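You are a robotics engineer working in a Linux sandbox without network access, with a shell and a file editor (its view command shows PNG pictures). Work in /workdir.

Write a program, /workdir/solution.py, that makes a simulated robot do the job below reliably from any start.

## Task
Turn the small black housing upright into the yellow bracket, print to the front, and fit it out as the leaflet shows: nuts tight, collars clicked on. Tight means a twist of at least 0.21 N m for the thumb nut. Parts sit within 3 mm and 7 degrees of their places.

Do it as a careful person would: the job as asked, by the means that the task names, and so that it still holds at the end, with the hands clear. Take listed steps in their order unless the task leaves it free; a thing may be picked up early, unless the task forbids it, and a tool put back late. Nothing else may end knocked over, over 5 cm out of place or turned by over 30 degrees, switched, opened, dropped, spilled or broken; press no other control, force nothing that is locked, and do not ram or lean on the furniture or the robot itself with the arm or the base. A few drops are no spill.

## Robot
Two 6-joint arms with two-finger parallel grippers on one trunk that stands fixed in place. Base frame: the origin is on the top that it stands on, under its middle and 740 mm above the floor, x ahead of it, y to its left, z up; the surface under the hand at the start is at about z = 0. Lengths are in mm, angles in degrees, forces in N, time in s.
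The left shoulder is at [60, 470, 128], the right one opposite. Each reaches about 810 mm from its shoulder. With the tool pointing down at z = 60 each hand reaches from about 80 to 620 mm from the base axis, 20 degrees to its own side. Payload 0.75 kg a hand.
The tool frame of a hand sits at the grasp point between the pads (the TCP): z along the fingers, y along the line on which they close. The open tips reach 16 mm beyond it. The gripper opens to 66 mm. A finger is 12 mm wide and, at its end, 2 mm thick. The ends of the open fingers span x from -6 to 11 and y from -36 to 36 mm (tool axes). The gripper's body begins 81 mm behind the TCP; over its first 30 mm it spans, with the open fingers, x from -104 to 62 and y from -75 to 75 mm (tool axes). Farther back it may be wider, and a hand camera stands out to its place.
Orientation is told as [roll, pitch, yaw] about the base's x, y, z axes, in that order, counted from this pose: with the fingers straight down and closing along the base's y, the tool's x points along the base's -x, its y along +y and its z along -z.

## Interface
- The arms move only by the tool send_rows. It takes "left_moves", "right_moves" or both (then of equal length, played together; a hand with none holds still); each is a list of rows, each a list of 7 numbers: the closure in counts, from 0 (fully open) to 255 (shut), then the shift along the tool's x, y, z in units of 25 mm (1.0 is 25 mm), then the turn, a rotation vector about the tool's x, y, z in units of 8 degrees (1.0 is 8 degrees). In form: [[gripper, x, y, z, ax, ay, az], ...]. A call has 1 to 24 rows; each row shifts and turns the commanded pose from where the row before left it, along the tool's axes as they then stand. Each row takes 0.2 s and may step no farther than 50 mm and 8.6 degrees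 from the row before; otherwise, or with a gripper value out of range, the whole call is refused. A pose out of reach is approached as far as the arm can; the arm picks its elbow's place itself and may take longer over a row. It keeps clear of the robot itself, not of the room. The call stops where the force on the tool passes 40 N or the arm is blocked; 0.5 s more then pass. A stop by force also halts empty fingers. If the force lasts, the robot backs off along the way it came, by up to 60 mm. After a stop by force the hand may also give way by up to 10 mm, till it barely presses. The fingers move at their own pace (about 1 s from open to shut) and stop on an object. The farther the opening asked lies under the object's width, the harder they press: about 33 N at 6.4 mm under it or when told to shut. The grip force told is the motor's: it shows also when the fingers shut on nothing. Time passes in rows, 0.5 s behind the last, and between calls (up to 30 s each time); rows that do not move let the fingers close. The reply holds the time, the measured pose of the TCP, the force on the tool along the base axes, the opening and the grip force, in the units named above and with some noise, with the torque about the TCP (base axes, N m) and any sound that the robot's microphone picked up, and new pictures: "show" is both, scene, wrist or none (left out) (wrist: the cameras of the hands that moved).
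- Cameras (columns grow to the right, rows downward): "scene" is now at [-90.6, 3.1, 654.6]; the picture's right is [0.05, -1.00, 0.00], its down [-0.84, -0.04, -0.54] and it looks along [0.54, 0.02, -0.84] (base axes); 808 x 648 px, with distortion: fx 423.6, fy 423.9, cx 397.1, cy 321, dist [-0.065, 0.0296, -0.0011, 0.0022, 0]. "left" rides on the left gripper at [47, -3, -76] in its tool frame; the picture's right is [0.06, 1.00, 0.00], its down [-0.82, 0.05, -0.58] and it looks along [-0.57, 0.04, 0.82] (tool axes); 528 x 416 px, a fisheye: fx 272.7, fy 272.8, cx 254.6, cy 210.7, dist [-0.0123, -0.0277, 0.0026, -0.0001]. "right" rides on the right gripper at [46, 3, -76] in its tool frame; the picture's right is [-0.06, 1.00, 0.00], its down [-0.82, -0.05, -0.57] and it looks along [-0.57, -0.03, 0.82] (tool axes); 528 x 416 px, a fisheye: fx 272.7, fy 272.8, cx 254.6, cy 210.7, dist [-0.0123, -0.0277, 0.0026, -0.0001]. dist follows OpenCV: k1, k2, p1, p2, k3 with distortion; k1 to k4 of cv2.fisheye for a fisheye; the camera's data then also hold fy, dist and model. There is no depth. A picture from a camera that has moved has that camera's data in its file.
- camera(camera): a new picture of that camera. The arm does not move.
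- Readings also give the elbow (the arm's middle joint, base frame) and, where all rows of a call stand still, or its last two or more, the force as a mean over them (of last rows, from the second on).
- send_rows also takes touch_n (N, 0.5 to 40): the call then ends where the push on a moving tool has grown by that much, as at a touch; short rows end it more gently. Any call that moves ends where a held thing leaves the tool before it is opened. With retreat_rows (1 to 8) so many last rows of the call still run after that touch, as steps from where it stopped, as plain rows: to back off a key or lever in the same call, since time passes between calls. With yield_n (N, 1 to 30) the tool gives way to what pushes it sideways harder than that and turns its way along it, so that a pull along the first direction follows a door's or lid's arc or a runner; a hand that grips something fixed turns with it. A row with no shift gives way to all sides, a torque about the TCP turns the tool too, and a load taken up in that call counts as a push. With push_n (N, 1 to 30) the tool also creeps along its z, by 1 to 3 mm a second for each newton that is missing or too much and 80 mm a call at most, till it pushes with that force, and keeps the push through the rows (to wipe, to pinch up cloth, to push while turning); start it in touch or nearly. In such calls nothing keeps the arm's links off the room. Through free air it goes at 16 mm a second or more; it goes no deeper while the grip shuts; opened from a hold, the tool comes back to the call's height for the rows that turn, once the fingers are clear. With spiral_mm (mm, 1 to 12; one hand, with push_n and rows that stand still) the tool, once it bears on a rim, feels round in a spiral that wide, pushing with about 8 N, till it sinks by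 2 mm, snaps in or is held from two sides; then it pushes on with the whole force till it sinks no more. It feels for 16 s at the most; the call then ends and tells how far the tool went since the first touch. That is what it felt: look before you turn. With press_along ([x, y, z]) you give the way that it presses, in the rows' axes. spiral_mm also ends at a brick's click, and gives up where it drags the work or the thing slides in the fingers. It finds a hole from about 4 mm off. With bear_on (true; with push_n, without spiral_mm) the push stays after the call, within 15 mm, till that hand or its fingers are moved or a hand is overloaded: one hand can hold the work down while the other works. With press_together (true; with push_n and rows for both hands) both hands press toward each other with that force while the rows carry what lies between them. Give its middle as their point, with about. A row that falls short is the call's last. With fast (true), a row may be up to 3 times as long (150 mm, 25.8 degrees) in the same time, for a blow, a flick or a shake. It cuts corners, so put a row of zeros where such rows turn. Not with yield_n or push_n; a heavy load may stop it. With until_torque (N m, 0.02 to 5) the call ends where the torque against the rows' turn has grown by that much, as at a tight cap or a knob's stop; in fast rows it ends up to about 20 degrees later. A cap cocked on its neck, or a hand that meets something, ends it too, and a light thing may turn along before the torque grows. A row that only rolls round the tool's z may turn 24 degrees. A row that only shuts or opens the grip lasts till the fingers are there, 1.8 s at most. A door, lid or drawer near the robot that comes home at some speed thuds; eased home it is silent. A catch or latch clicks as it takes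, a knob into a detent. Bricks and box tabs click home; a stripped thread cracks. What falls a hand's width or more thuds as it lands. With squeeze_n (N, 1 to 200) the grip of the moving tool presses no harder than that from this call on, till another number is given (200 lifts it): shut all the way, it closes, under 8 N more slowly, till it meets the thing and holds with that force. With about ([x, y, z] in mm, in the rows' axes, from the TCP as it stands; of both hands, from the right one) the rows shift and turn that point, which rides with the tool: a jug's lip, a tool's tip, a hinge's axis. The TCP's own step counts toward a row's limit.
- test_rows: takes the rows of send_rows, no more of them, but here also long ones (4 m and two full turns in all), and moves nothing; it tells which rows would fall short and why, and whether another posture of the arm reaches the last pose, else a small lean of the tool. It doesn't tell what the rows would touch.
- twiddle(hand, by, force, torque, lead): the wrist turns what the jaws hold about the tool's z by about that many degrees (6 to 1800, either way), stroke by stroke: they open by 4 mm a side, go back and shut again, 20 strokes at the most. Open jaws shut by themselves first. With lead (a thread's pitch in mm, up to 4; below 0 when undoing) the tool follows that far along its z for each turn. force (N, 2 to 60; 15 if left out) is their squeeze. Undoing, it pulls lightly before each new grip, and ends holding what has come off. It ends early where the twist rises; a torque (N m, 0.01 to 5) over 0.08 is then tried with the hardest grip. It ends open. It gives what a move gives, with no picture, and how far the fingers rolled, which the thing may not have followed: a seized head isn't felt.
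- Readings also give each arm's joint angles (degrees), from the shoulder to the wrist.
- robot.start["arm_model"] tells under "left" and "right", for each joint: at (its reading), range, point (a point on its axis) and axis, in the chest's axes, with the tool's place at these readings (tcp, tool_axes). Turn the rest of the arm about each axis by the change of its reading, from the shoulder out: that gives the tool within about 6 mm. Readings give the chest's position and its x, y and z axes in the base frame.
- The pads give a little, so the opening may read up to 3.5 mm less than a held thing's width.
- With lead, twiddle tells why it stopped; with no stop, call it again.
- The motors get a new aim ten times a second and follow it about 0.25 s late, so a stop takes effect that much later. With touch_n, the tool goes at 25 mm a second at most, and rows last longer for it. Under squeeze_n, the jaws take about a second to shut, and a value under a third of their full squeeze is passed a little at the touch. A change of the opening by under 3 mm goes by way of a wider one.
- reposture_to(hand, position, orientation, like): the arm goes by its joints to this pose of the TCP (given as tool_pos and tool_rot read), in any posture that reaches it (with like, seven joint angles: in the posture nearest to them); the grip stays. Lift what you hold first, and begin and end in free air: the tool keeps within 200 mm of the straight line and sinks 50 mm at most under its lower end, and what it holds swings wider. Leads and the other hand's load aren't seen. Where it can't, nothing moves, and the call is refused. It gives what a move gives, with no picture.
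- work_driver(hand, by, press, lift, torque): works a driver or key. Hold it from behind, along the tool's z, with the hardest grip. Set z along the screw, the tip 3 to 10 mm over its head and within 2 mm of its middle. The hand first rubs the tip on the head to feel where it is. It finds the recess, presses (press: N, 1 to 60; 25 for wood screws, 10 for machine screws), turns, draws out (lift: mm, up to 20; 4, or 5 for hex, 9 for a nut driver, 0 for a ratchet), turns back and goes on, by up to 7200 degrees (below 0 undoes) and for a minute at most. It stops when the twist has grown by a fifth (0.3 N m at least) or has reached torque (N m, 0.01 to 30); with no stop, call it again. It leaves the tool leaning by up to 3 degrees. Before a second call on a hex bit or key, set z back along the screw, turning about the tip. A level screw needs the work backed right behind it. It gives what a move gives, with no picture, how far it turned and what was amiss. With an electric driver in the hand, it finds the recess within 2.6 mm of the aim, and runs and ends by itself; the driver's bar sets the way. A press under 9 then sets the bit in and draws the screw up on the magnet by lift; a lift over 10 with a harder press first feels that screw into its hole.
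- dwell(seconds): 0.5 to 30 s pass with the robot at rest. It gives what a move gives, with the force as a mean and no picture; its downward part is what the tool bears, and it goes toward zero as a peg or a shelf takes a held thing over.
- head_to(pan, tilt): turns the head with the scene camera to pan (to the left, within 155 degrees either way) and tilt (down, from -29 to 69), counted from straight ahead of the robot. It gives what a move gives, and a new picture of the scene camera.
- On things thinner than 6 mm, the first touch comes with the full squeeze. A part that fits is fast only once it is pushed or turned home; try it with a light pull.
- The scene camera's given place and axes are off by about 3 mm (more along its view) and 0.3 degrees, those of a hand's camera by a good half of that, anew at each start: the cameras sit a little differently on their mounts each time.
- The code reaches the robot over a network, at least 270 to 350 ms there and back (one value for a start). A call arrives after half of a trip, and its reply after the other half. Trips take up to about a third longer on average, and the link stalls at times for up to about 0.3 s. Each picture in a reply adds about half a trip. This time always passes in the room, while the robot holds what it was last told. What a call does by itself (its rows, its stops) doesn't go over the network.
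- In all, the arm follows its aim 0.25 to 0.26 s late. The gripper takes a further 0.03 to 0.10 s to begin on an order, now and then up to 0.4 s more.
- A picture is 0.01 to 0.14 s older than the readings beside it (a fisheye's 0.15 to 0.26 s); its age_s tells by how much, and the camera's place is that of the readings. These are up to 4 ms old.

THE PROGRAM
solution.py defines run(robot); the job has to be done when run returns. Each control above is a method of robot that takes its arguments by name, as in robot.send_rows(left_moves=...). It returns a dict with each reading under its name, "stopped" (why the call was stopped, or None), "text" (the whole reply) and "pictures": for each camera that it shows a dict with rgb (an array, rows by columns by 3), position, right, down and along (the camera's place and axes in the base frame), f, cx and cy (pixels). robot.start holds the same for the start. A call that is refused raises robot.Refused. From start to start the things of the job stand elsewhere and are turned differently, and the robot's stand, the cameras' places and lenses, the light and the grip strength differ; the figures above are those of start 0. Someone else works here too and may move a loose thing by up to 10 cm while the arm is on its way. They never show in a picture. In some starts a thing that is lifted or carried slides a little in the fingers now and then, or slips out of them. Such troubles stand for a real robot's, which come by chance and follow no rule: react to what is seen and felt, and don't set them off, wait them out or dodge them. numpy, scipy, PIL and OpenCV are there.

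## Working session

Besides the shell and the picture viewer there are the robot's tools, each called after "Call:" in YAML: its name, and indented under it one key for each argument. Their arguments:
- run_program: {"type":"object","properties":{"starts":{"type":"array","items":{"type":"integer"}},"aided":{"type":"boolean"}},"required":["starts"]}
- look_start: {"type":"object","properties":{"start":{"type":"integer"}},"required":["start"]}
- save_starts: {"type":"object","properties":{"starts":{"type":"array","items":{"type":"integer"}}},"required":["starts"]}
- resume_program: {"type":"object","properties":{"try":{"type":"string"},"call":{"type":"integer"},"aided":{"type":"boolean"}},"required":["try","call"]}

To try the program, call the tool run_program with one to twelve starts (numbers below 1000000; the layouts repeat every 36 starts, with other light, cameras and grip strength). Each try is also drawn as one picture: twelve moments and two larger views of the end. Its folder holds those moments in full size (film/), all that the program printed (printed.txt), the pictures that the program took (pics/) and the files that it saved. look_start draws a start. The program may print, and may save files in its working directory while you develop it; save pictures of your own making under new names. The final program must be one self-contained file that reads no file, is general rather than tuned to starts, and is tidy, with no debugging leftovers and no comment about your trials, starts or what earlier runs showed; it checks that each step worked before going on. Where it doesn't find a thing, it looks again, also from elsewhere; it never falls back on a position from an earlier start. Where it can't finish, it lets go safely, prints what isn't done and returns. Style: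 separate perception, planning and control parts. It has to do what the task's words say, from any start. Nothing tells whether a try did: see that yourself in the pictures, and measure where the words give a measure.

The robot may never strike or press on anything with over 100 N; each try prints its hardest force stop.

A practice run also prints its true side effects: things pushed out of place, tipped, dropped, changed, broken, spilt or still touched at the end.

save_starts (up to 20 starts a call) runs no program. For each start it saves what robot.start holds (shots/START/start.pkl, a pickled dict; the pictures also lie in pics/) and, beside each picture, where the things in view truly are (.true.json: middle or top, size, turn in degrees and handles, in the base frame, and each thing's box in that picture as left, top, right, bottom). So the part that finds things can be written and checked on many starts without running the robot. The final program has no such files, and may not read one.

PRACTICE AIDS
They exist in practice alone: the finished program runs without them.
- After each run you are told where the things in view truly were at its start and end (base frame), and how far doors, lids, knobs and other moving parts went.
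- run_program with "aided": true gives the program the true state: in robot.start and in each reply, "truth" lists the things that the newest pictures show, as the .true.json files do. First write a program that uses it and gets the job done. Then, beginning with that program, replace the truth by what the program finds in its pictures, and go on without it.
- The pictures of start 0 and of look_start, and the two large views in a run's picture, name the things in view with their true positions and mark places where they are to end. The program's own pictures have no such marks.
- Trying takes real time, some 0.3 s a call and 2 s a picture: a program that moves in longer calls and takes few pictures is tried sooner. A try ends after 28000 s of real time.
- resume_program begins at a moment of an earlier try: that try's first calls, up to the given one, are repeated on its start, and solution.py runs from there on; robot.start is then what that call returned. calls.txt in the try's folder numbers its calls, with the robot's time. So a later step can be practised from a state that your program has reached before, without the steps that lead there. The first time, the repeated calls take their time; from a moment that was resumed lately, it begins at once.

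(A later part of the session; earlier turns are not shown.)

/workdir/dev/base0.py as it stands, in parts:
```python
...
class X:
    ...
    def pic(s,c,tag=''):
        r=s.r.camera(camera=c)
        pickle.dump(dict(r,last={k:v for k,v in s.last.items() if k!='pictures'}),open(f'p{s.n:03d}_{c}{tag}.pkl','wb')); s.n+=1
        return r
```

```bash
cd /workdir; cat > dev/mont.py <<'E'
import sys,cv2,numpy as np,pickle
def load(f):
    if f.endswith('.pkl'):
        r=pickle.load(open(f,'rb')); p=list(r['pictures'].values())[0]; return p['rgb'][:,:,::-1].copy()
    return cv2.imread(f)
def mont(ims,cols,out,sc=1,labels=None):
    ims=[cv2.resize(i,None,fx=sc,fy=sc,interpolation=cv2.INTER_CUBIC if sc>1 else cv2.INTER_AREA) if sc!=1 else i.copy() for i in ims]
    h=max(i.shape[0] for i in ims);w=max(i.shape[1] for i in ims)
    rows=-(-len(ims)//cols);M=np.zeros((rows*h,cols*w,3),np.uint8)
    for k,i in enumerate(ims):
        if labels: cv2.putText(i,str(labels[k]),(4,18),0,.55,(0,0,255),2)
        M[k//cols*h:k//cols*h+i.shape[0],k%cols*w:k%cols*w+i.shape[1]]=i
    cv2.imwrite(out,M,[cv2.IMWRITE_JPEG_QUALITY,92] if out.endswith('jpg') else [])
if __name__=='__main__':
    cols=int(sys.argv[1]);sc=float(sys.argv[2]);fs=sys.argv[3:]
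    mont([load(f) for f in fs],cols,'/workdir/dev/v.jpg',sc,[f.split('/')[-1][:-4] for f in fs])
E
python3 - <<E
import sys; sys.path.insert(0,'dev')
from mont import *
ims=[load(f'runs/004_start0/p00{i}_left.pkl')[::-1,::-1] for i in (0,1,4,5)]
mont(ims,2,'dev/v.jpg',1.7)
E
```

```text
(no output)
```

View /workdir/dev/v.jpg

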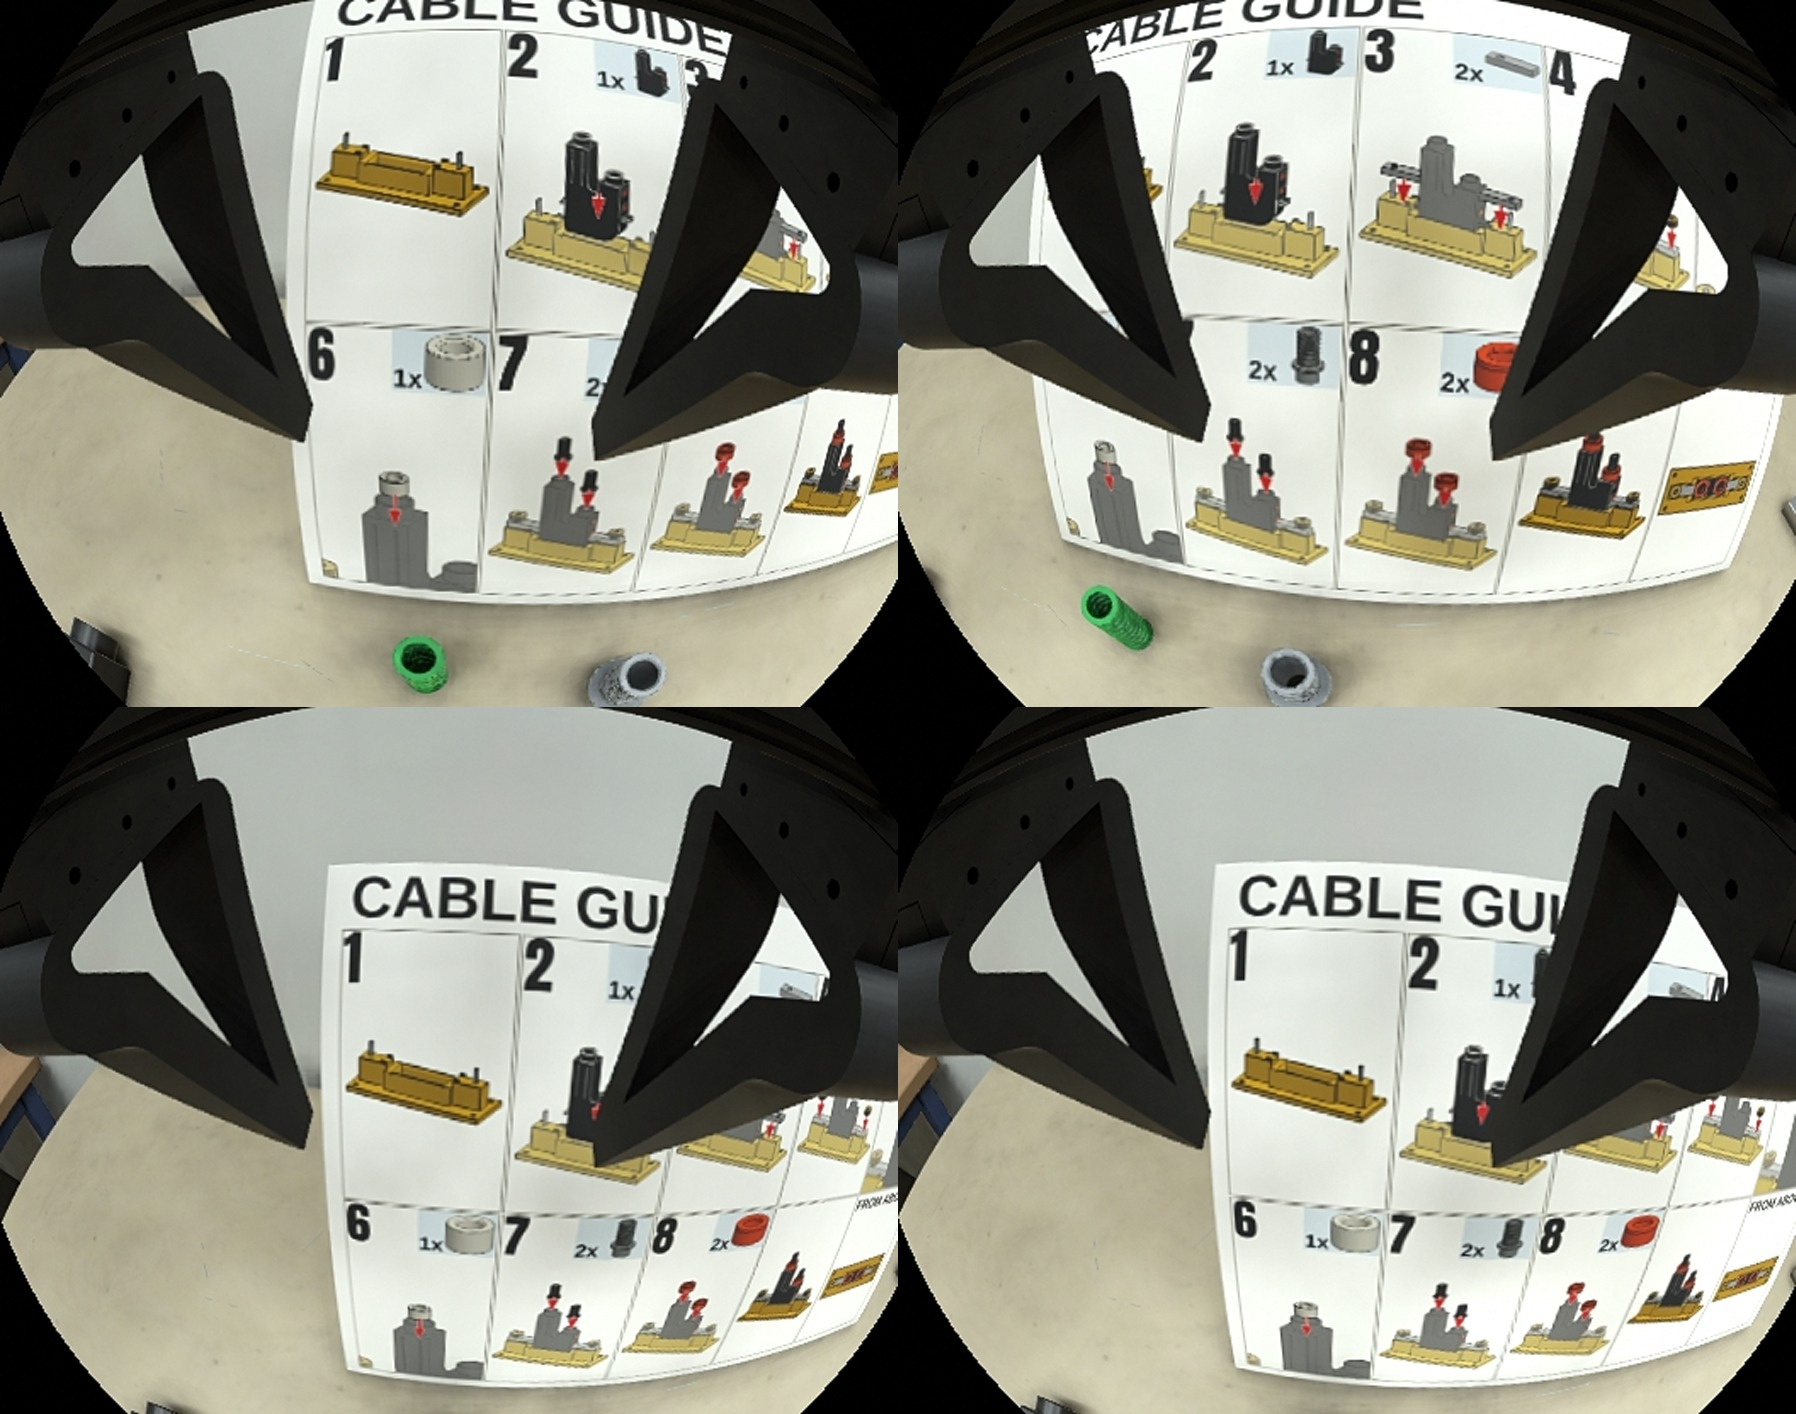

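```bash
cd /workdir; python3 - <<E
import cv2
im=cv2.imread('runs/004_start0/film.png'); print(im.shape)
h=im.shape[0]
cv2.imwrite('dev/v.jpg',im[int(h*.55):])
E
```

```text
(1000, 1280, 3)
```

View /workdir/dev/v.jpg

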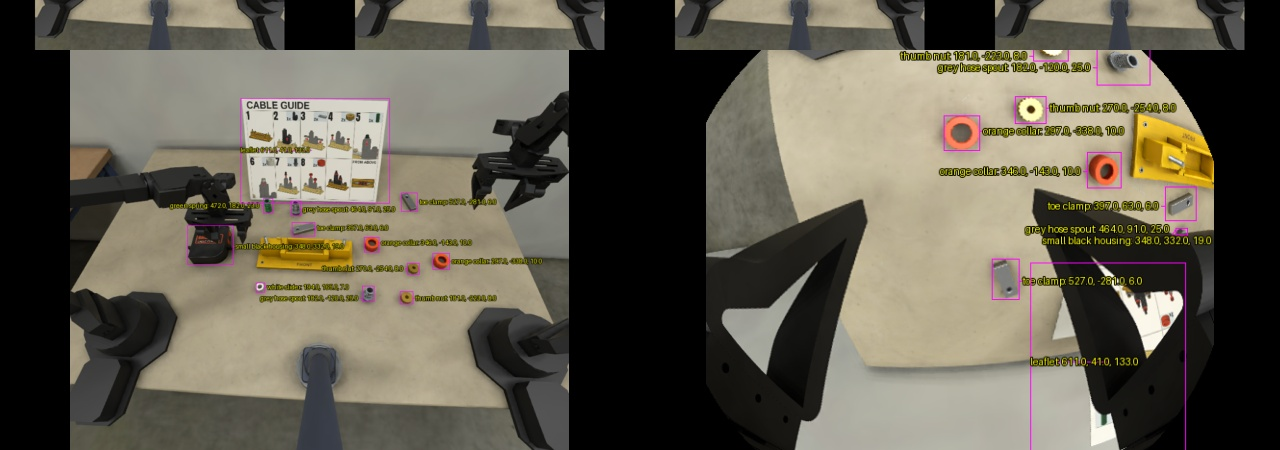

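```bash
cd /workdir; cat > dev/base0.py <<'E'
import numpy as np, cv2, pickle
from scipy.spatial.transform import Rotation as Rot
R0=np.diag([-1.,1.,-1.])
def rpy(r,p,y): return Rot.from_euler('xyz',[r,p,y],degrees=True).as_matrix()@R0
def rx(a): return Rot.from_euler('x',a,degrees=True).as_matrix()
def ry(a): return Rot.from_euler('y',a,degrees=True).as_matrix()
def rz(a): return Rot.from_euler('z',a,degrees=True).as_matrix()
MT=np.array([[0,0,1.],[0,1,0],[-1,0,0]])
SG={'left':-1,'right':1}
def sh(h): return np.array([60,-470.*SG[h],128])
def fk(h,q):
    s=SG[h]; A=rz(s*q[0])@ry(q[1]); e=sh(h)+A@[60,0,300]; B=A@ry(q[2]-90); w=e+B@[300,0,0]
    R=B@rx(s*q[3])@ry(q[4])@rx(s*q[5])@MT
    return w+200*R[:,2],R
def ik(h,p,R):
    s=SG[h]; w=np.array(p)-200*R[:,2]-sh(h); d=np.linalg.norm(w); L=np.hypot(60,300)
    if d>602 or d<100: return None
    hd=np.degrees(np.arctan2(w[1],w[0])); r=np.hypot(w[0],w[1])
    q2=np.degrees(np.arctan2(r,w[2])-np.arccos((L*L+d*d-9e4)/(2*L*d)))-11.31
    q4=180-np.degrees(np.arccos((L*L+9e4-d*d)/(2*L*300)))+11.31
    B=rz(hd)@ry(q2+q4-90); a,b,c=Rot.from_matrix(B.T@R@MT.T).as_euler('XYX',degrees=True)
    return np.array([s*hd,q2,q4,s*a,b,s*c])
class X:
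    def __init__(s,robot):
        s.r=robot; s.last=robot.start; s.cmd={h:s.pose(h) for h in('left','right')}; s.g={'left':0,'right':0}; s.n=0; s.log=[]
    def pose(s,h): return np.array(s.last[h+'_tool_pos'],float), rpy(*s.last[h+'_tool_rot'])
    def rows(s,h,p,R,step=40,g=None,frm=None):
        p0,Ra=frm or s.cmd[h]; p=np.array(p,float)
        rv=Rot.from_matrix(Ra.T@R).as_rotvec()
        n=int(max(1,np.ceil(np.linalg.norm(p-p0)/step),np.ceil(np.degrees(np.linalg.norm(rv))/8)))
        out=[];Rc=Ra
        for i in range(n):
            out.append([s.g[h] if g is None else g,*(Rc.T@(p-p0)/n/25),*(np.degrees(rv)/n/8)])
            Rc=Rc@Rot.from_rotvec(rv/n).as_matrix()
        return [[float(x) for x in r] for r in out]
    def move(s,h,p,R,step=40,g=None,hold=0,**k):
        q=ik(h,p,R)
        if q is None: print('UNREACH',p); return
        rows=s.rows(h,p,R,step,g)
        if g is not None: s.g[h]=g
        rows+=[[s.g[h],0,0,0,0,0,0]]*hold
        for i in range(0,len(rows),24):
            s.last=s.r.send_rows(**{h+'_moves':rows[i:i+24]},**k)
        s.cmd[h]=(np.array(p,float),R)
        s.rep(h)
        return s.last
    def rep(s,h):
        p,R=s.cmd[h]; q,Q=s.pose(h)
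        print(h[0],'cmd',np.round(p,1),'err',np.round(q-p,1),'rot',np.round(np.degrees(Rot.from_matrix(Q@R.T).as_rotvec()),1),'F',s.last[h+'_force'],'w',s.last[h+'_width'],s.last['stopped'] or '','t',s.last['t'],*[l for l in s.last['text'].split('\n') if ':' not in l or not l.startswith(('t:','left_','right_','chest','head','left joints','right joints'))])
    def pic(s,c,tag=''):
        r=s.r.camera(camera=c)
        pickle.dump(dict(r,last={k:v for k,v in s.last.items() if k!='pictures'}),open(f'p{s.n:03d}_{c}{tag}.pkl','wb')); s.n+=1
        return r
np.set_printoptions(suppress=True,precision=2,linewidth=170)
E
python3 - <<E
exec(open('/workdir/dev/base0.py').read())
print(fk('left',[50.5,9.8,73.2,0,97.7,50.4]), ik('left',[500,69.2,172.4],rpy(-.5,-15,0)), ik('right',[301.3, -349.2, 249.8],rpy(.3,.5,0)))
E
```

```text
(array([317.93, 157.1 , 249.99]), array([[-1.  ,  0.  , -0.01],
       [ 0.  ,  1.  ,  0.01],
       [ 0.01,  0.01, -1.  ]])) None [ 26.23 -16.67 103.38   0.49  93.6   26.26]
```

```bash
cd /workdir; cat > dev/cam0.py <<'E'
class Cam:
    def __init__(s,p):
        s.rgb=p['rgb']; s.pos=np.array(p['position'],float)
        M=np.array([p['right'],p['down'],p['along']],float).T; U,_,V=np.linalg.svd(M); s.R=U@V
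        s.f=np.array([p['f'],p['fy']]); s.c=np.array([p['cx'],p['cy']]); s.k=np.array(p['dist'],float); s.fish=p['model']=='fisheye'
    def px(s,q):
        q=np.asarray(q,float); k=s.k
        if s.fish:
            r=np.hypot(q[...,0],q[...,1])+1e-9; t=np.arctan2(r,q[...,2]); t2=t*t
            d=t*(1+t2*(k[0]+t2*(k[1]+t2*(k[2]+t2*k[3]))))
            return q[...,:2]*(d/r)[...,None]*s.f+s.c
        x=q[...,0]/q[...,2];y=q[...,1]/q[...,2];r=x*x+y*y;g=1+r*(k[0]+r*(k[1]+r*k[4]))
        return np.stack([x*g+2*k[2]*x*y+k[3]*(r+2*x*x),y*g+k[2]*(r+2*y*y)+2*k[3]*x*y],-1)*s.f+s.c
    def proj(s,P): return s.px((np.asarray(P,float)-s.pos)@s.R)
    def ray(s,uv):
        uv=np.asarray(uv,float); n=(uv-s.c)/s.f; k=s.k
        if s.fish:
            d=np.linalg.norm(n,axis=-1)+1e-9; t=d.copy()
            for _ in range(12):
                t2=t*t; t=d/(1+t2*(k[0]+t2*(k[1]+t2*(k[2]+t2*k[3]))))
            v=np.concatenate([n*(np.sin(t)/d)[...,None],np.cos(t)[...,None]],-1)
        else:
            v=np.concatenate([n,np.ones(n.shape[:-1]+(1,))],-1)
            for _ in range(12): v[...,:2]+=(uv-s.px(v))/s.f
            v/=np.linalg.norm(v,axis=-1,keepdims=True)
        return v@s.R.T
    def hit(s,uv,z):
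        v=s.ray(uv); return s.pos+v*((z-s.pos[2])/v[...,2])[...,None]
E
cat dev/base0.py dev/cam0.py > dev/l0.py
python3 - <<E
exec(open('/workdir/dev/l0.py').read())
for i in range(36):
    c=Cam(pickle.load(open(f'shots/{i}/start.pkl','rb'))['pictures']['scene'])
    hsv=cv2.cvtColor(c.rgb,cv2.COLOR_RGB2HSV); m=((hsv[...,0]>17)&(hsv[...,0]<35)&(hsv[...,1]>170)&(hsv[...,2]>60)).astype('uint8')
    n,l,st,ce=cv2.connectedComponentsWithStats(m); k=1+np.argmax(st[1:,4]); v,u=np.nonzero(l==k)
    P=c.hit(np.c_[u,v],15)[:,:2]; (cx,cy),(w,h),a=cv2.minAreaRect(P.astype('float32'))
    if w>h: w,h,a=h,w,a-90
    print(i,np.round([cx,cy,w,h,(a+90)%180-90]),end=' | ')
E
```

```text
0 [299.  50. 107. 270.   0.] | 1 [199.   1. 102. 268.  -0.] | 2 [302. -53. 105. 269.  -0.] | 3 [254.  -0. 103. 269.   0.] | 4 [157.   4. 105. 269.   0.] | 5 [304.  46. 106. 269.   0.] | 6 [153.  58.  99. 267.  -0.] | 7 [249.   3. 102. 267.   0.] | 8 [306.  50. 109. 273.   0.] | 9 [248.  -1. 102. 266.  -0.] | 10 [300.  56. 104. 264.   0.] | 11 [299. -46. 104. 266.  -0.] | 12 [152.  55. 103. 274.   0.] | 13 [301.  48. 105. 265.  -0.] | 14 [155.  50. 102. 271.  -0.] | 15 [249.  48. 101. 267.  -0.] | 16 [249.   2. 101. 269.  -0.] | 17 [252. 103. 103. 276.  -1.] | 18 [251.  54. 103. 269.   0.] | 19 [155.   0. 103. 270.  -0.] | 20 [248.   2. 102. 267.   0.] | 21 [248. -48. 103. 270.  -0.] | 22 [306.  49. 109. 271.  -0.] | 23 [298.  47. 104. 268.   0.] | 24 [255.   1. 103. 269.   0.] | 25 [299.  54. 107. 268.   1.] | 26 [154.   2. 102. 267.   0.] | 27 [248. 101. 104. 273.   0.] | 28 [250.   5. 103. 269.  -0.] | 29 [202.   3. 101. 266.   0.] | 30 [308.  42. 109. 272.  -0.] | 31 [247.  96. 101. 271.  -0.] | 32 [202.  59. 103. 272.  -0.] | 33 [206.  -1. 104. 271.   0.] | 34 [251.   5. 103. 268.   0.] | 35 [197.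 -47. 101. 266.   0.] | 
```

```bash
cd /workdir; cat dev/l0.py > solution.py; cat >> solution.py <<'E'
def look(x,h,T,d,R,ang=20,tag=''):
    v=np.array([-np.sin(np.radians(ang)),0,np.cos(np.radians(ang))])
    p=np.array(T,float)-R@(v*d+[47,0,-76])
    if x.move(h,p,R,hold=2): x.pic(h,tag)
def run(robot):
    x=X(robot)
    x.move('left',[250,330,250],rpy(0,0,0))
    x.move('right',[250,-330,250],rpy(0,0,0))
    x.pic('scene')
    h='right'
    for T in [(587,-150,190),(587,-90,190),(570,-130,70),(570,-60,70)]:
        look(x,h,T,150,rpy(0,-35,25),30,'leaf')
    x.move(h,[300,-150,200],rpy(0,0,0))
    look(x,h,(250,-90,40),150,rpy(0,10,0),20,'br')
    look(x,h,(250,-90,40),130,rpy(0,-25,0),20,'br')
    look(x,h,(250,-90,40),130,rpy(0,-20,90),20,'br')
    look(x,h,(250,0,40),190,rpy(0,-20,90),20,'br')
    look(x,h,(250,0,40),160,rpy(0,15,0),20,'br')
    look(x,h,(250,0,40),230,rpy(0,15,0),15,'br')
    x.move(h,[250,-250,200],rpy(0,0,0))
    look(x,h,(355,-241,10),125,rpy(0,-20,45),22,'col')
    look(x,h,(179,-235,8),125,rpy(0,-20,45),22,'nut')
    x.move(h,[300,-200,200],rpy(0,-20,45))
    look(x,h,(439,-100,25),135,rpy(0,-40,45),22,'spo')
    look(x,h,(394,-148,6),125,rpy(0,-20,45),22,'cla')
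    x.move(h,[250,-330,250],rpy(0,0,0))
    h='left'
    x.move(h,[250,150,200],rpy(0,0,0))
    look(x,h,(250,90,40),150,rpy(0,10,0),20,'br')
    look(x,h,(250,90,40),130,rpy(0,-20,-90),20,'br')
    look(x,h,(250,0,40),190,rpy(0,-20,-90),20,'br')
    look(x,h,(250,0,40),230,rpy(0,15,0),15,'br')
    x.move(h,[250,240,200],rpy(0,0,0))
    look(x,h,(255,241,38),230,rpy(0,15,0),15,'hou')
    look(x,h,(310,241,38),150,rpy(0,15,0),20,'hou')
    look(x,h,(330,241,20),140,rpy(0,-30,-100),20,'hou')
    look(x,h,(255,241,20),200,rpy(0,-25,-90),20,'hou')
    x.move(h,[250,240,200],rpy(0,0,0))
    look(x,h,(255,241,20),190,rpy(0,-20,0),20,'hou')
    look(x,h,(255,241,20),190,rpy(-35,0,0),20,'hou')
    look(x,h,(320,241,20),150,rpy(0,55,0),20,'hou')
    x.move(h,[300,240,200],rpy(0,0,0))
    look(x,h,(415,184,22),135,rpy(0,-35,-40),22,'spr')
    x.move(h,[250,300,200],rpy(0,0,-40))
    look(x,h,(116,314,7),125,rpy(0,0,-60),22,'sli')
    x.move(h,[250,300,150],rpy(0,0,0))
    for i in range(4): x.move(h,[250,300,150],rpy(0,0,0),hold=2)
    for i in range(1,8): x.move(h,[250,300,150+i],rpy(0,0,0),hold=1)
    for i in range(1,8): x.move(h,[250+i,300,157],rpy(0,0,0),hold=1)
    for i in range(1,8): x.move(h,[257-i,300,157],rpy(0,0,0),hold=1)
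    x.move(h,[250,300,157],rpy(0,0,0),g=255); x.pic(h,'shut')
    x.move(h,[250,300,157],rpy(0,0,0),g=128); x.pic(h,'half')
E
```

```text
(no output)
```

Call:
run_program:
  starts: [24]
  aided: true

```text
start 24: the program ran to its end; ended at 138 s after 96 calls; force stops 0; side effects: none; picture: runs/005_start24/film.png
truly, at the start (base frame, mm): small black housing middle [255.0, 241.0, 19.0], turned -89.0 degrees; green spring middle [415.0, 184.0, 23.0], turned 115.0 degrees; white slider middle [116.0, 314.0, 7.0], turned 64.0 degrees; toe clamp middle [394.0, -148.0, 6.0], turned -2.0 degrees; grey hose spout middle [426.0, -33.0, 25.0], turned -90.0 degrees; toe clamp middle [374.0, 50.0, 6.0], turned 20.0 degrees; grey hose spout middle [439.0, -100.0, 25.0], turned 51.0 degrees; thumb nut middle [179.0, -235.0, 8.0], turned -88.0 degrees; orange collar middle [355.0, -241.0, 10.0], turned 45.0 degrees; thumb nut middle [214.0, -351.0, 8.0], turned -68.0 degrees; orange collar middle [328.0, -328.0, 10.0], turned -68.0 degrees; leaflet middle [587.0, 0.0, 133.0], turned -89.0 degrees
truly, at the end (base frame, mm): small black housing middle [255.0, 241.0, 19.0], turned -89.0 degrees; green spring middle [415.0, 184.0, 23.0], turned 115.0 degrees; white slider middle [116.0, 314.0, 7.0], turned 64.0 degrees; toe clamp middle [394.0, -148.0, 6.0], turned -2.0 degrees; grey hose spout middle [426.0, -33.0, 25.0], turned -90.0 degrees; toe clamp middle [374.0, 50.0, 6.0], turned 20.0 degrees; grey hose spout middle [439.0, -100.0, 25.0], turned 51.0 degrees; thumb nut middle [179.0, -235.0, 8.0], turned -88.0 degrees; orange collar middle [355.0, -241.0, 10.0], turned 45.0 degrees; thumb nut middle [214.0, -351.0, 8.0], turned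 -68.0 degrees; orange collar middle [328.0, -328.0, 10.0], turned -68.0 degrees
00. 150.] err [-1.3  1.9  1.3] rot [-0.7 -0.3 -0.1] F [-1.4, 2.0, -0.6] w 65.9  t 106.7
l cmd [250. 300. 150.] err [-1.1  1.8  1.5] rot [-0.7 -0.4 -0.1] F [-1.1, 1.1, -0.2] w 65.9  t 108.2
l cmd [250. 300. 151.] err [-1.3  1.9  0.7] rot [-0.7 -0.3 -0.1] F [-2.4, 2.1, -1.0] w 65.9  t 109.3
l cmd [250. 300. 152.] err [-1.5  2.4  0. ] rot [-0.5 -0.1 -0.1] F [-1.9, 2.5, -1.9] w 65.9  t 110.5
l cmd [250. 300. 153.] err [-1.6  1.8  0. ] rot [-0.5 -0.1  0.1] F [-1.2, 2.8, -3.1] w 65.9  t 111.7
l cmd [250. 300. 154.] err [-1.6  2.1  0. ] rot [-0.5 -0.   0.1] F [-1.5, 1.5, -1.8] w 65.9  t 113.0
l cmd [250. 300. 155.] err [-1.7  1.8 -0.2] rot [-0.4 -0.   0.1] F [-1.7, 1.8, -1.4] w 65.9  t 114.1
l cmd [250. 300. 156.] err [-1.9  2.  -0.8] rot [-0.4  0.1  0.1] F [-2.1, 0.9, -1.9] w 65.9  t 115.3
l cmd [250. 300. 157.] err [-1.6  1.9 -0.8] rot [-0.4  0.1  0.1] F [-0.9, 2.0, -2.0] w 65.9  t 116.5
l cmd [251. 300. 157.] err [-2.2  1.2  0.3] rot [-0.5 -0.   0.1] F [-1.3, 1.5, -2.0] w 65.9  t 117.7
l cmd [252. 300. 157.] err [-2.8  1.2  0.6] rot [-0.5 -0.1  0.2] F [-1.9, 1.5, -1.9] w 65.9  t 118.9
l cmd [253. 300. 157.] err [-2.4  1.3  1.5] rot [-0.6 -0.2  0.2] F [-2.2, 0.9, -2.4] w 65.9  t 120.2
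l cmd [254. 300. 157.] err [-2.6  1.2  1.7] rot [-0.6 -0.2  0.1] F [-2.4, 2.4, -1.1] w 65.9  t 121.3
l cmd [255. 300. 157.] err [-2.5  1.1  1.4] rot [-0.5 -0.1  0.2] F [-1.6, 1.4, -2.1] w 65.9  t 122.6
l cmd [256. 300. 157.] err [-2.6  1.5  1.5] rot [-0.6 -0.1  0.2] F [-1.8, 1.3, -0.6] w 65.9  t 123.8
l cmd [257. 300. 157.] err [-3.1  1.6  1.5] rot [-0.6 -0.1  0.2] F [-3.3, 1.7, -2.1] w 65.9  t 125.0
l cmd [256. 300. 157.] err [-1.8  1.4  1.8] rot [-0.6 -0.1  0.2] F [-2.2, 2.3, -1.6] w 65.9  t 126.2
l cmd [255. 300. 157.] err [-1.1  0.6  1.9] rot [-0.6 -0.2  0.1] F [0.3, 1.1, 0.5] w 65.9  t 127.4
l cmd [254. 300. 157.] err [-0.2  0.3  1.9] rot [-0.6 -0.2  0.1] F [-0.7, 0.6, -0.2] w 65.9  t 128.7
l cmd [253. 300. 157.] err [0.7 0.3 1.9] rot [-0.6 -0.1  0.1] F [0.0, 0.5, 0.5] w 65.9  t 129.8
l cmd [252. 300. 157.] err [ 1.  -0.1  1.8] rot [-0.6 -0.1  0.1] F [1.1, -1.0, 0.5] w 65.9  t 131.1
l cmd [251. 300. 157.] err [ 1.3 -0.3  1.7] rot [-0.6 -0.1  0.1] F [1.0, -0.2, -0.1] w 65.9  t 132.2
l cmd [250. 300. 157.] err [ 1.3 -1.4  1.5] rot [-0.6 -0.1  0.1] F [2.2, -1.9, 0.4] w 65.9  t 133.4
l cmd [250. 300. 157.] err [ 0.7 -1.2  0.3] rot [-0.4 -0.1  0.2] F [2.8, -2.5, 0.5] w 0.0  t 135.2
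l cmd [250. 300. 157.] err [ 0.5 -0.9  0.1] rot [-0.5 -0.1  0.2] F [2.0, -1.8, 1.0] w 32.9  t 137.1
```

```bash
cd /workdir; head -48 runs/005_start24/printed.txt | cut -c1-130; ls runs/005_start24/*.pkl | xargs -n1 basename | tr '\n' ' '; python3 - <<E
import sys,glob; sys.path.insert(0,'dev')
from mont import *
fs=sorted(glob.glob('runs/005_start24/*leaf.pkl'))
mont([load(f)[::-1,::-1][30:400,110:430] for f in fs],3 if len(fs)==3 else 2,'dev/v.jpg',2)
E
```

```text
l cmd [250. 330. 250.] err [ 2.4 -3.9  0.3] rot [-0.3 -0.1 -0. ] F [2.7, -1.6, 1.4] w 65.9  t 2.1
r cmd [ 250. -330.  250.] err [ 2.8  2.4 -0.5] rot [ 0.1 -0.1 -0.1] F [2.0, 1.1, 1.6] w 65.9  t 4.0
r cmd [ 538.2 -172.8  218.1] err [-4.4 -0.9  0.1] rot [ 0.4  0.6 -0.2] F [-3.6, -2.3, -1.7] w 65.9  t 7.4
r cmd [ 538.2 -112.8  218.1] err [-0.9 -3.3  1.3] rot [0.2 0.1 0.1] F [-4.7, -4.2, -2.2] w 65.9  t 9.4
r cmd [ 521.2 -152.8   98.1] err [-1.5  5.3  6.9] rot [ 0.5 -0.4  0.8] F [-0.4, 2.6, 3.3] w 66.0  t 11.9
r cmd [521.2 -82.8  98.1] err [-0.8 -2.5  1.6] rot [0.1 0.1 0. ] F [-3.4, -3.5, -1.1] w 66.0  t 13.9
r cmd [ 300. -150.  200.] err [ 4.5  2.7 -6.8] rot [-0.4  0.1  0.1] F [3.1, 2.8, 1.4] w 66.0  t 16.6
r cmd [257.  -90.  104.7] err [ 3.3 -0.6  5.3] rot [ 0.7 -1.  -0. ] F [-0.1, 0.1, 0.2] w 66.0  t 18.6
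r cmd [232.8 -90.   82.9] err [ 2.4 -0.3 -6.1] rot [-1.4 -0.1 -0.2] F [0.4, 4.1, -0.1] w 66.0  t 21.3
r cmd [ 250.  -103.4   84.2] err [-0.4 -0.9  3.7] rot [ 0.2 -0.7 -0.1] F [-2.1, -2.3, -0.5] w 66.0  t 25.3
r cmd [250.  -52.  130.2] err [ 0.9 -2.3  2.8] rot [ 0.2 -0.6 -0.2] F [-2.0, -3.1, -1.5] w 66.0  t 27.3
r cmd [261.8   0.  113.8] err [ 0.3 -0.1  2.7] rot [ 0.  -0.4  0.4] F [-2.0, -6.0, -1.3] w 66.0  t 31.3
r cmd [275.7   0.  184.4] err [-0.2  0.4  3.1] rot [ 0.  -0.3  0.3] F [-3.8, -6.6, -2.4] w 66.0  t 33.4
r cmd [ 250. -250.  200.] err [-0.3  3.1 -1.9] rot [-0.1  0.3 -0.2] F [1.9, 2.3, 2.4] w 66.0  t 36.0
r cmd [ 345.5 -250.5   47.6] err [1.1 2.  6.7] rot [ 0.6 -0.5 -0.1] F [0.3, -0.4, 1.1] w 66.0  t 38.6
r cmd [ 169.5 -244.5   45.6] err [3.3 1.4 1.3] rot [ 0.1 -0.3 -0.1] F [0.6, 2.4, -0.7] w 66.0  t 41.3
r cmd [ 300. -200.  200.] err [-3.6 -2.7  1.1] rot [ 0.3 -0.4 -0. ] F [-2.0, -1.5, -1.3] w 66.0  t 43.7
r cmd [ 414.7 -124.3   60.4] err [-2.  -0.7  1.8] rot [0.  0.2 0.2] F [-3.3, -1.3, 2.1] w 66.0  t 45.9
r cmd [ 384.5 -157.5   43.6] err [-0.5 -0.2  4. ] rot [ 0.4 -0.4  0.1] F [-2.4, -3.0, 0.3] w 66.0  t 48.1
r cmd [ 250. -330.  250.] err [ 1.3  0.3 -6.4] rot [-0.2  0.2  0.6] F [-1.0, 0.4, -1.9] w 66.0  t 51.0
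l cmd [250. 150. 200.] err [-2.1  5.3  2.2] rot [-0.2 -0.1 -0.2] F [-2.1, 2.7, -1.4] w 65.9  t 52.8
l cmd [257.   90.  104.7] err [-1.4  2.5  3.1] rot [ 0.2 -0.4  0.1] F [-2.5, 3.8, 0.5] w 65.9  t 54.6
l cmd [250.  103.4  84.2] err [ 0.2 -1.1 -4.8] rot [ 0.8  0.2 -0.3] F [2.0, -3.8, 0.6] w 65.9  t 58.6
l cmd [250.   52.  130.2] err [-0.7  4.1  3.3] rot [-0.3 -0.6 -0.1] F [-2.3, 3.8, -1.4] w 65.9  t 60.6
l cmd [275.7   0.  184.4] err [-0.3  0.2  3.7] rot [-0.3 -0.4  0.1] F [-4.4, 7.4, -2.7] w 65.9  t 64.7
l cmd [250. 240. 200.] err [-0.5 -3.1 -1.4] rot [ 0.1  0.6 -0.1] F [1.8, -3.6, 1.6] w 65.9  t 67.3
l cmd [280.7 241.  182.4] err [-1.9  1.5  2. ] rot [-0.5 -0.5  0.1] F [-2.5, 2.8, -1.6] w 65.9  t 68.9
l cmd [322.7 241.  101.9] err [ 0.3 -2.1  7. ] rot [-1.  -0.6  0.1] F [0.4, -0.8, 1.8] w 65.9  t 71.1
l cmd [335.  269.1  67.7] err [ 3.3 -2.4  6.7] rot [-0.7 -1.3  0.3] F [0.2, -0.4, 1.0] w 65.9  t 75.6
l cmd [255.  307.7 112.4] err [ 3.3 -1.1 -0.3] rot [-0.7  0.1  0.1] F [3.8, -0.4, -0.9] w 65.9  t 77.8
l cmd [250. 240. 200.] err [-1.9  2.6  1.6] rot [-0.9 -0.6  0.1] F [-2.3, 3.0, -2.8] w 65.9  t 81.5
l cmd [203.  241.  110.2] err [ 1.2 -1.8  1.1] rot [-0.1 -0.4  0.3] F [0.8, -2.9, 0.8] w 65.9  t 83.3
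l cmd [237.  299.8 104. ] err [ 2.3 -1.8  5.8] rot [-1.  -1.1  0.1] F [-0.7, -1.2, 1.0] w 65.9  t 86.2
l cmd [370.7 241.   60.8] err [ 1.7 -0.6  4.1] rot [-0.6 -0.3  0.3] F [-4.3, 2.9, 1.5] w 65.9  t 89.6
l cmd [300. 240. 200.] err [ 2.3 -1.6 -2.9] rot [-0.3  0.8  0. ] F [2.6, -3.5, 1.4] w 65.9  t 92.3
l cmd [391.2 204.   60.2] err [ 1.4 -2.7  9.3] rot [-1.  -0.6  0. ] F [0.8, -1.1, 2.1] w 65.9  t 94.9
l cmd [250. 300. 200.] err [-0.1  0.6 -6.7] rot [0.1 0.6 0.2] F [-0.5, 0.3, -2.3] w 65.9  t 97.3
l cmd [116.1 313.8  46.9] err [ 1.8 -3.8  3.8] rot [-1.1 -0.7  0.1] F [0.5, 0.2, 1.8] w 65.9  t 99.7
l cmd [250. 300. 150.] err [-2.8  2.3  0.2] rot [-0.6 -0.3 -0.4] F [-1.5, 1.8, -1.5] w 65.9  t 102.5
l cmd [250. 300. 150.] err [-1.4  2.1  0.8] rot [-0.7 -0.3 -0.2] F [-2.1, 1.2, -1.6] w 65.9  t 103.9
l cmd [250. 300. 150.] err [-1.2  1.9  1.1] rot [-0.7 -0.3 -0.2] F [-2.7, 1.2, -1.4] w 65.9  t 105.3
l cmd [250. 300. 150.] err [-1.3  1.9  1.3] rot [-0.7 -0.3 -0.1] F [-1.4, 2.0, -0.6] w 65.9  t 106.7
l cmd [250. 300. 150.] err [-1.1  1.8  1.5] rot [-0.7 -0.4 -0.1] F [-1.1, 1.1, -0.2] w 65.9  t 108.2
l cmd [250. 300. 151.] err [-1.3  1.9  0.7] rot [-0.7 -0.3 -0.1] F [-2.4, 2.1, -1.0] w 65.9  t 109.3
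l cmd [250. 300. 152.] err [-1.5  2.4  0. ] rot [-0.5 -0.1 -0.1] F [-1.9, 2.5, -1.9] w 65.9  t 110.5
l cmd [250. 300. 153.] err [-1.6  1.8  0. ] rot [-0.5 -0.1  0.1] F [-1.2, 2.8, -3.1] w 65.9  t 111.7
l cmd [250. 300. 154.] err [-1.6  2.1  0. ] rot [-0.5 -0.   0.1] F [-1.5, 1.5, -1.8] w 65.9  t 113.0
l cmd [250. 300. 155.] err [-1.7  1.8 -0.2] rot [-0.4 -0.   0.1] F [-1.7, 1.8, -1.4] w 65.9  t 114.1
p000_scene.pkl p001_rightleaf.pkl p002_rightleaf.pkl p003_rightleaf.pkl p004_rightleaf.pkl p005_rightbr.pkl p006_rightbr.pkl p007_rightbr.pkl p008_rightbr.pkl p009_rightbr.pkl p010_rightbr.pkl p011_rightcol.pkl p012_rightnut.pkl p013_rightspo.pkl p014_rightcla.pkl p015_leftbr.pkl p016_leftbr.pkl p017_leftbr.pkl p018_leftbr.pkl p019_lefthou.pkl p020_lefthou.pkl p021_lefthou.pkl p022_lefthou.pkl p023_lefthou.pkl p024_lefthou.pkl p025_lefthou.pkl p026_leftspr.pkl p027_leftsli.pkl p028_leftshut.pkl p029_lefthalf.pkl 
```

View /workdir/dev/v.jpg

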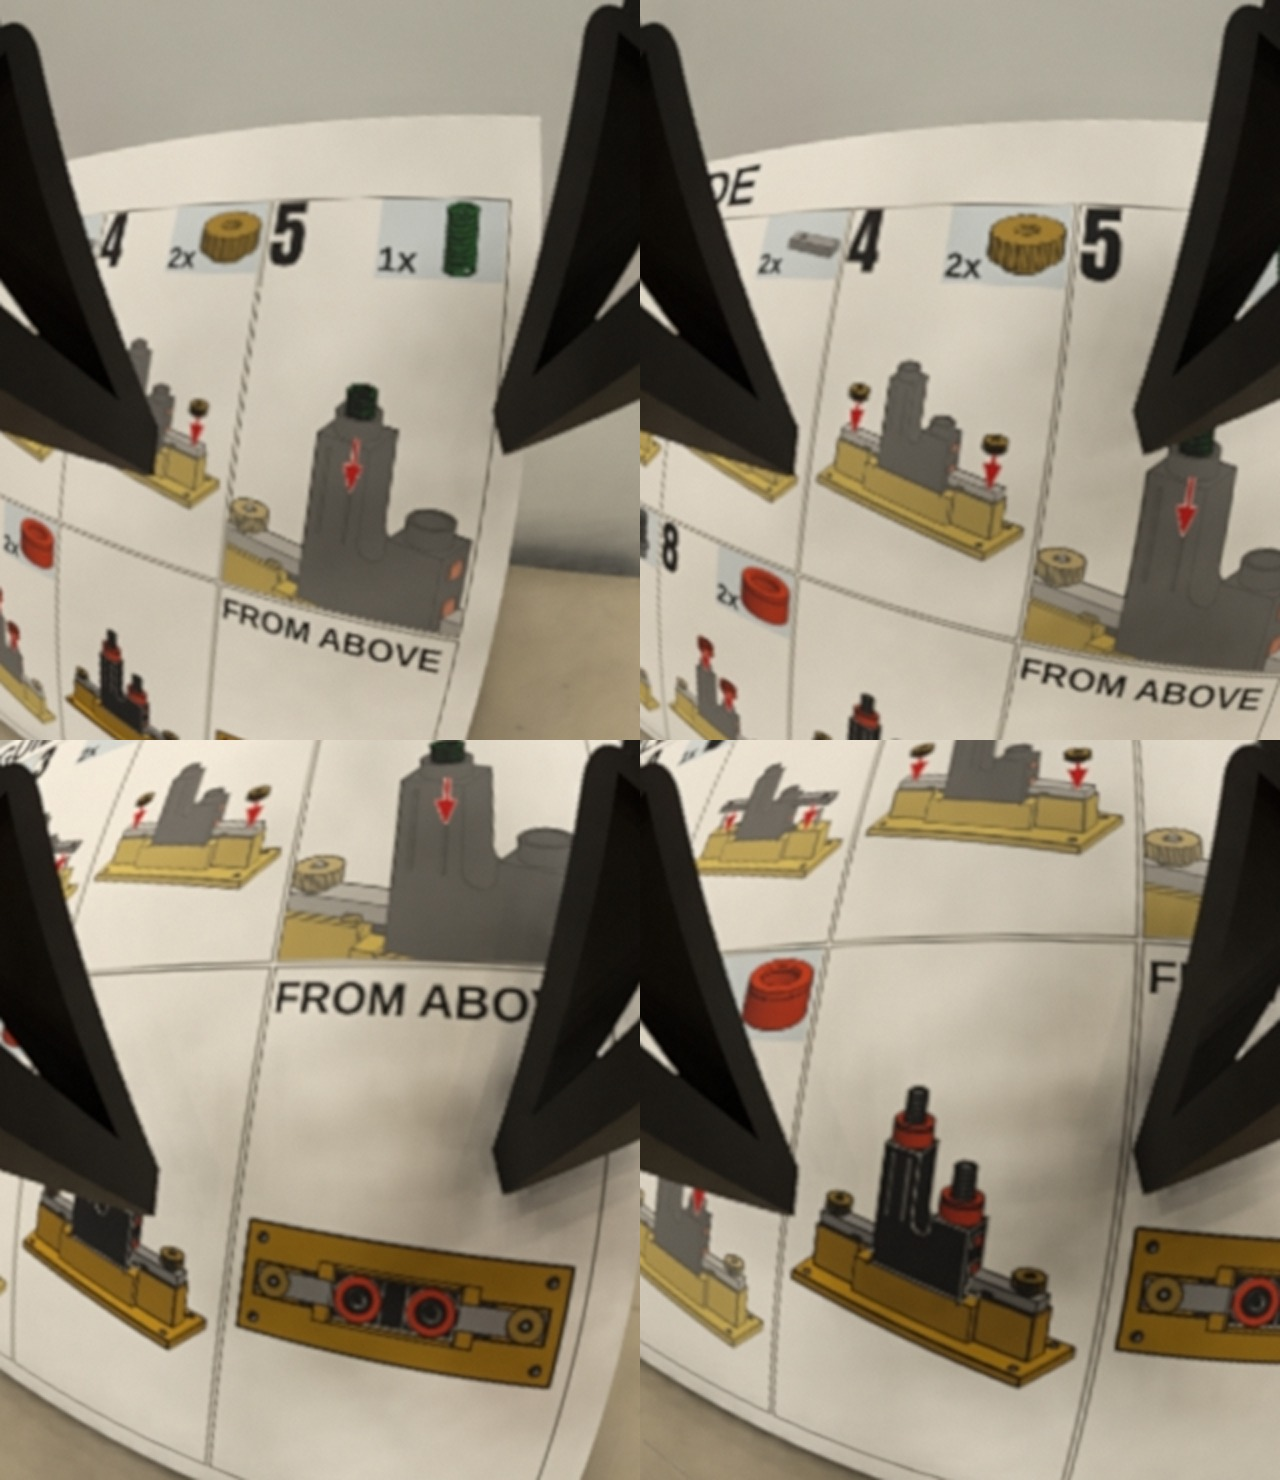

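```bash
cd /workdir; python3 - <<E
import sys,glob; sys.path.insert(0,'dev')
from mont import *
fs=[glob.glob(f'runs/005_start24/p{i:03d}*.pkl')[0] for i in (5,6,7,8,9,18)]
mont([load(f)[:270] for f in fs],2,'dev/v.jpg',1.8,[f[-15:] for f in fs])
E
```

```text
(no output)
```

View /workdir/dev/v.jpg

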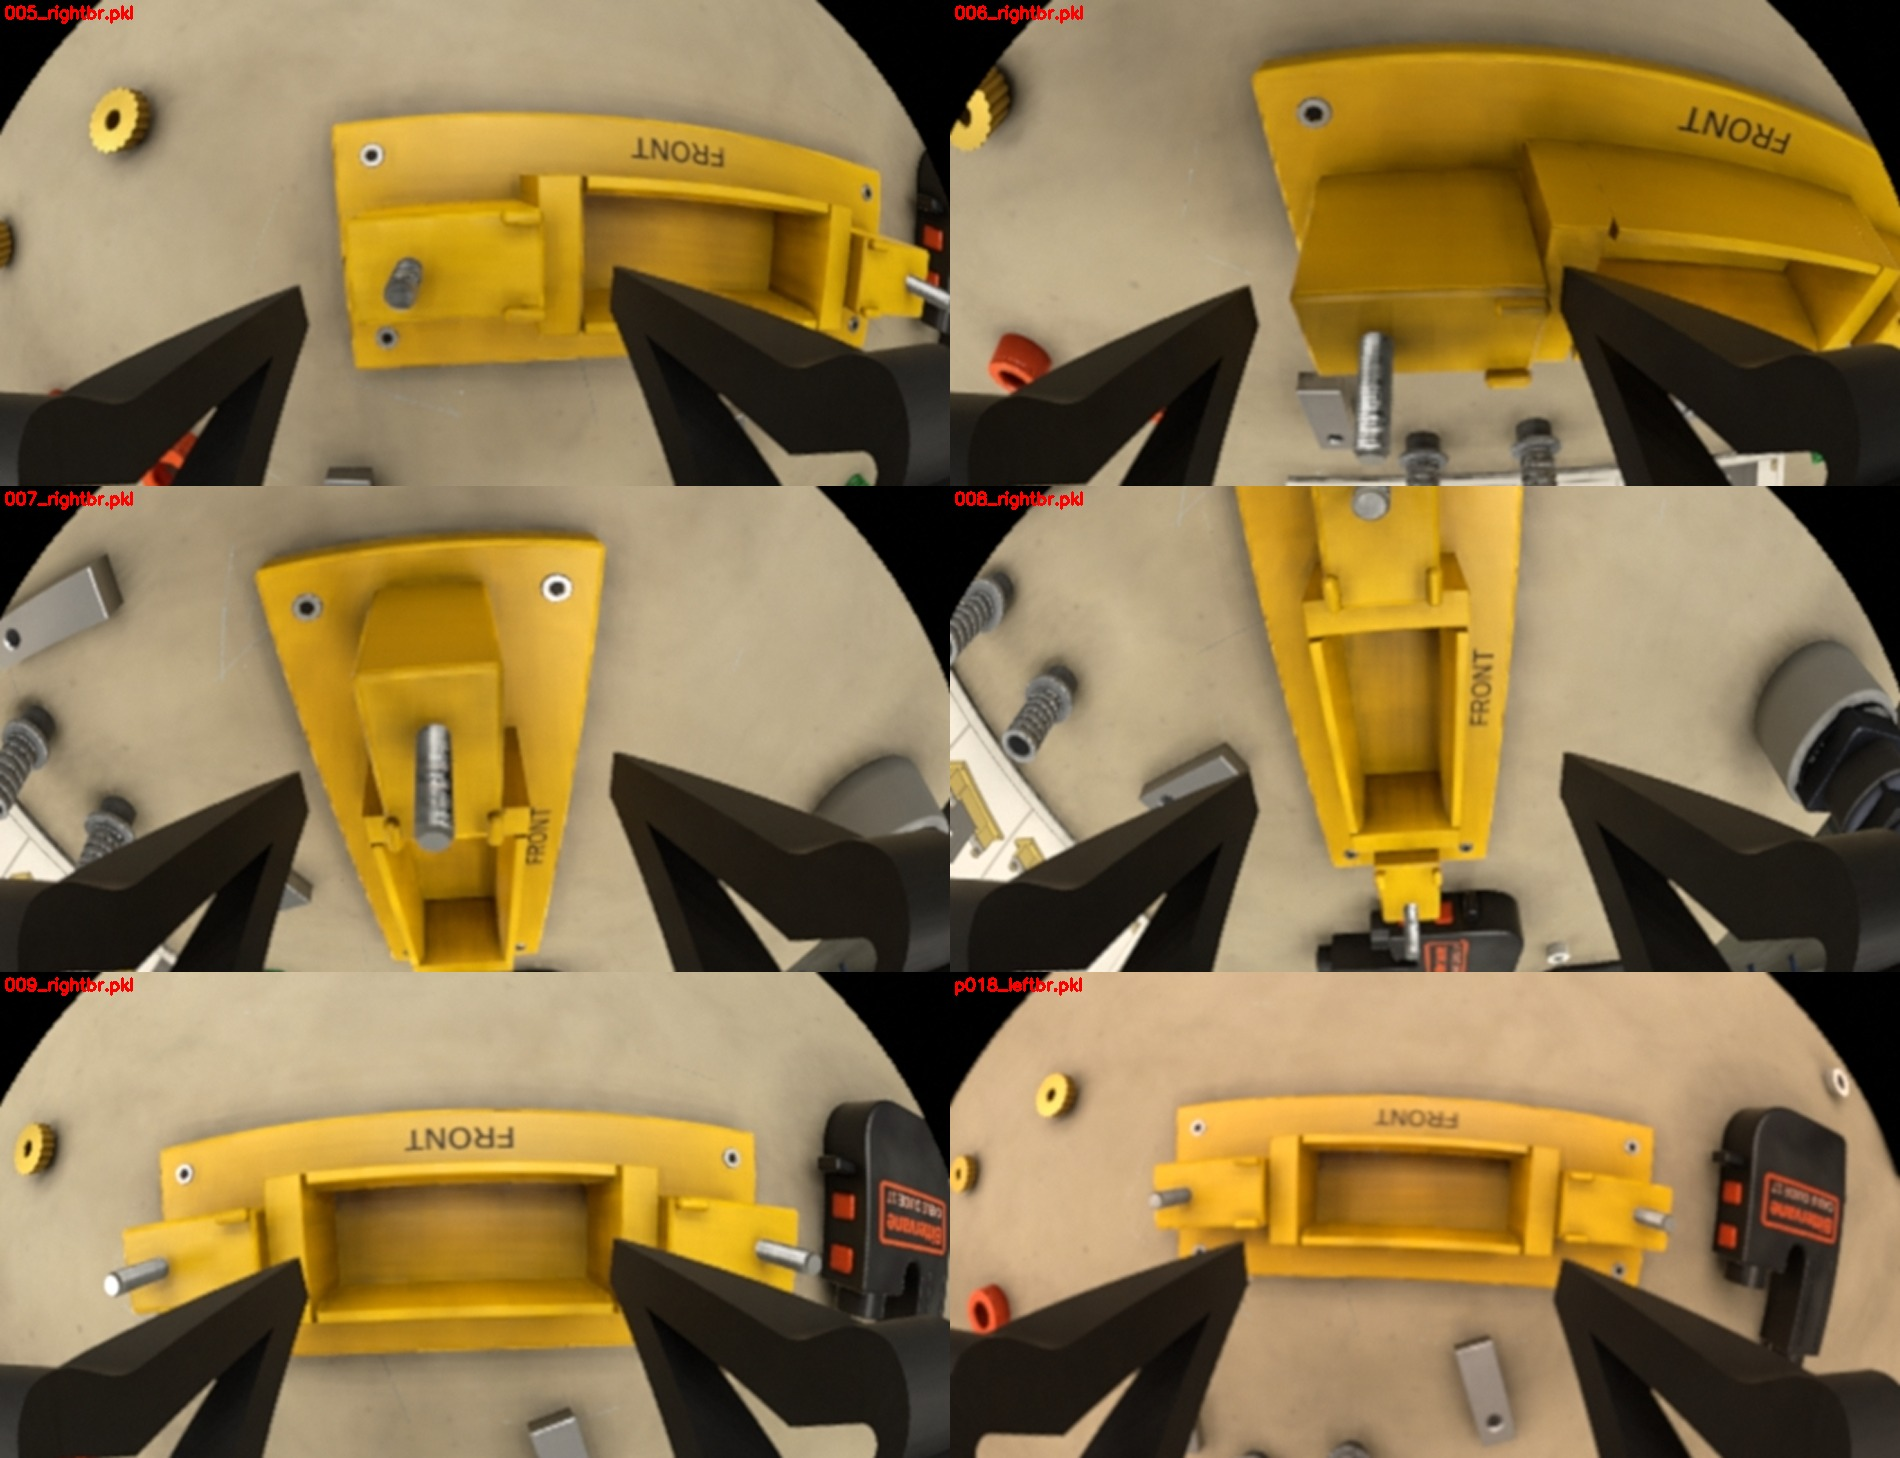

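```bash
cd /workdir; python3 - <<E
import sys,glob; sys.path.insert(0,'dev')
from mont import *
fs=[glob.glob(f'runs/005_start24/p{i:03d}*.pkl')[0] for i in (19,20,21,22,23,24,25)]
g=lambda im:(255*(im/255.)**.55).astype('uint8')
ims=[g(load(f)[:290,110:420]) for f in fs]
mont(ims,4,'dev/v.jpg',1.6,[f[-15:] for f in fs])
fs=[glob.glob(f'runs/005_start24/p{i:03d}*.pkl')[0] for i in (11,12,13,14,26,27)]
mont([load(f)[50:250,160:360] for f in fs]+[load('runs/005_start24/p028_leftshut.pkl')[100:300,160:360],load('runs/005_start24/p029_lefthalf.pkl')[100:300,160:360]],4,'dev/v2.jpg',2.2)
E
```

```text
(no output)
```

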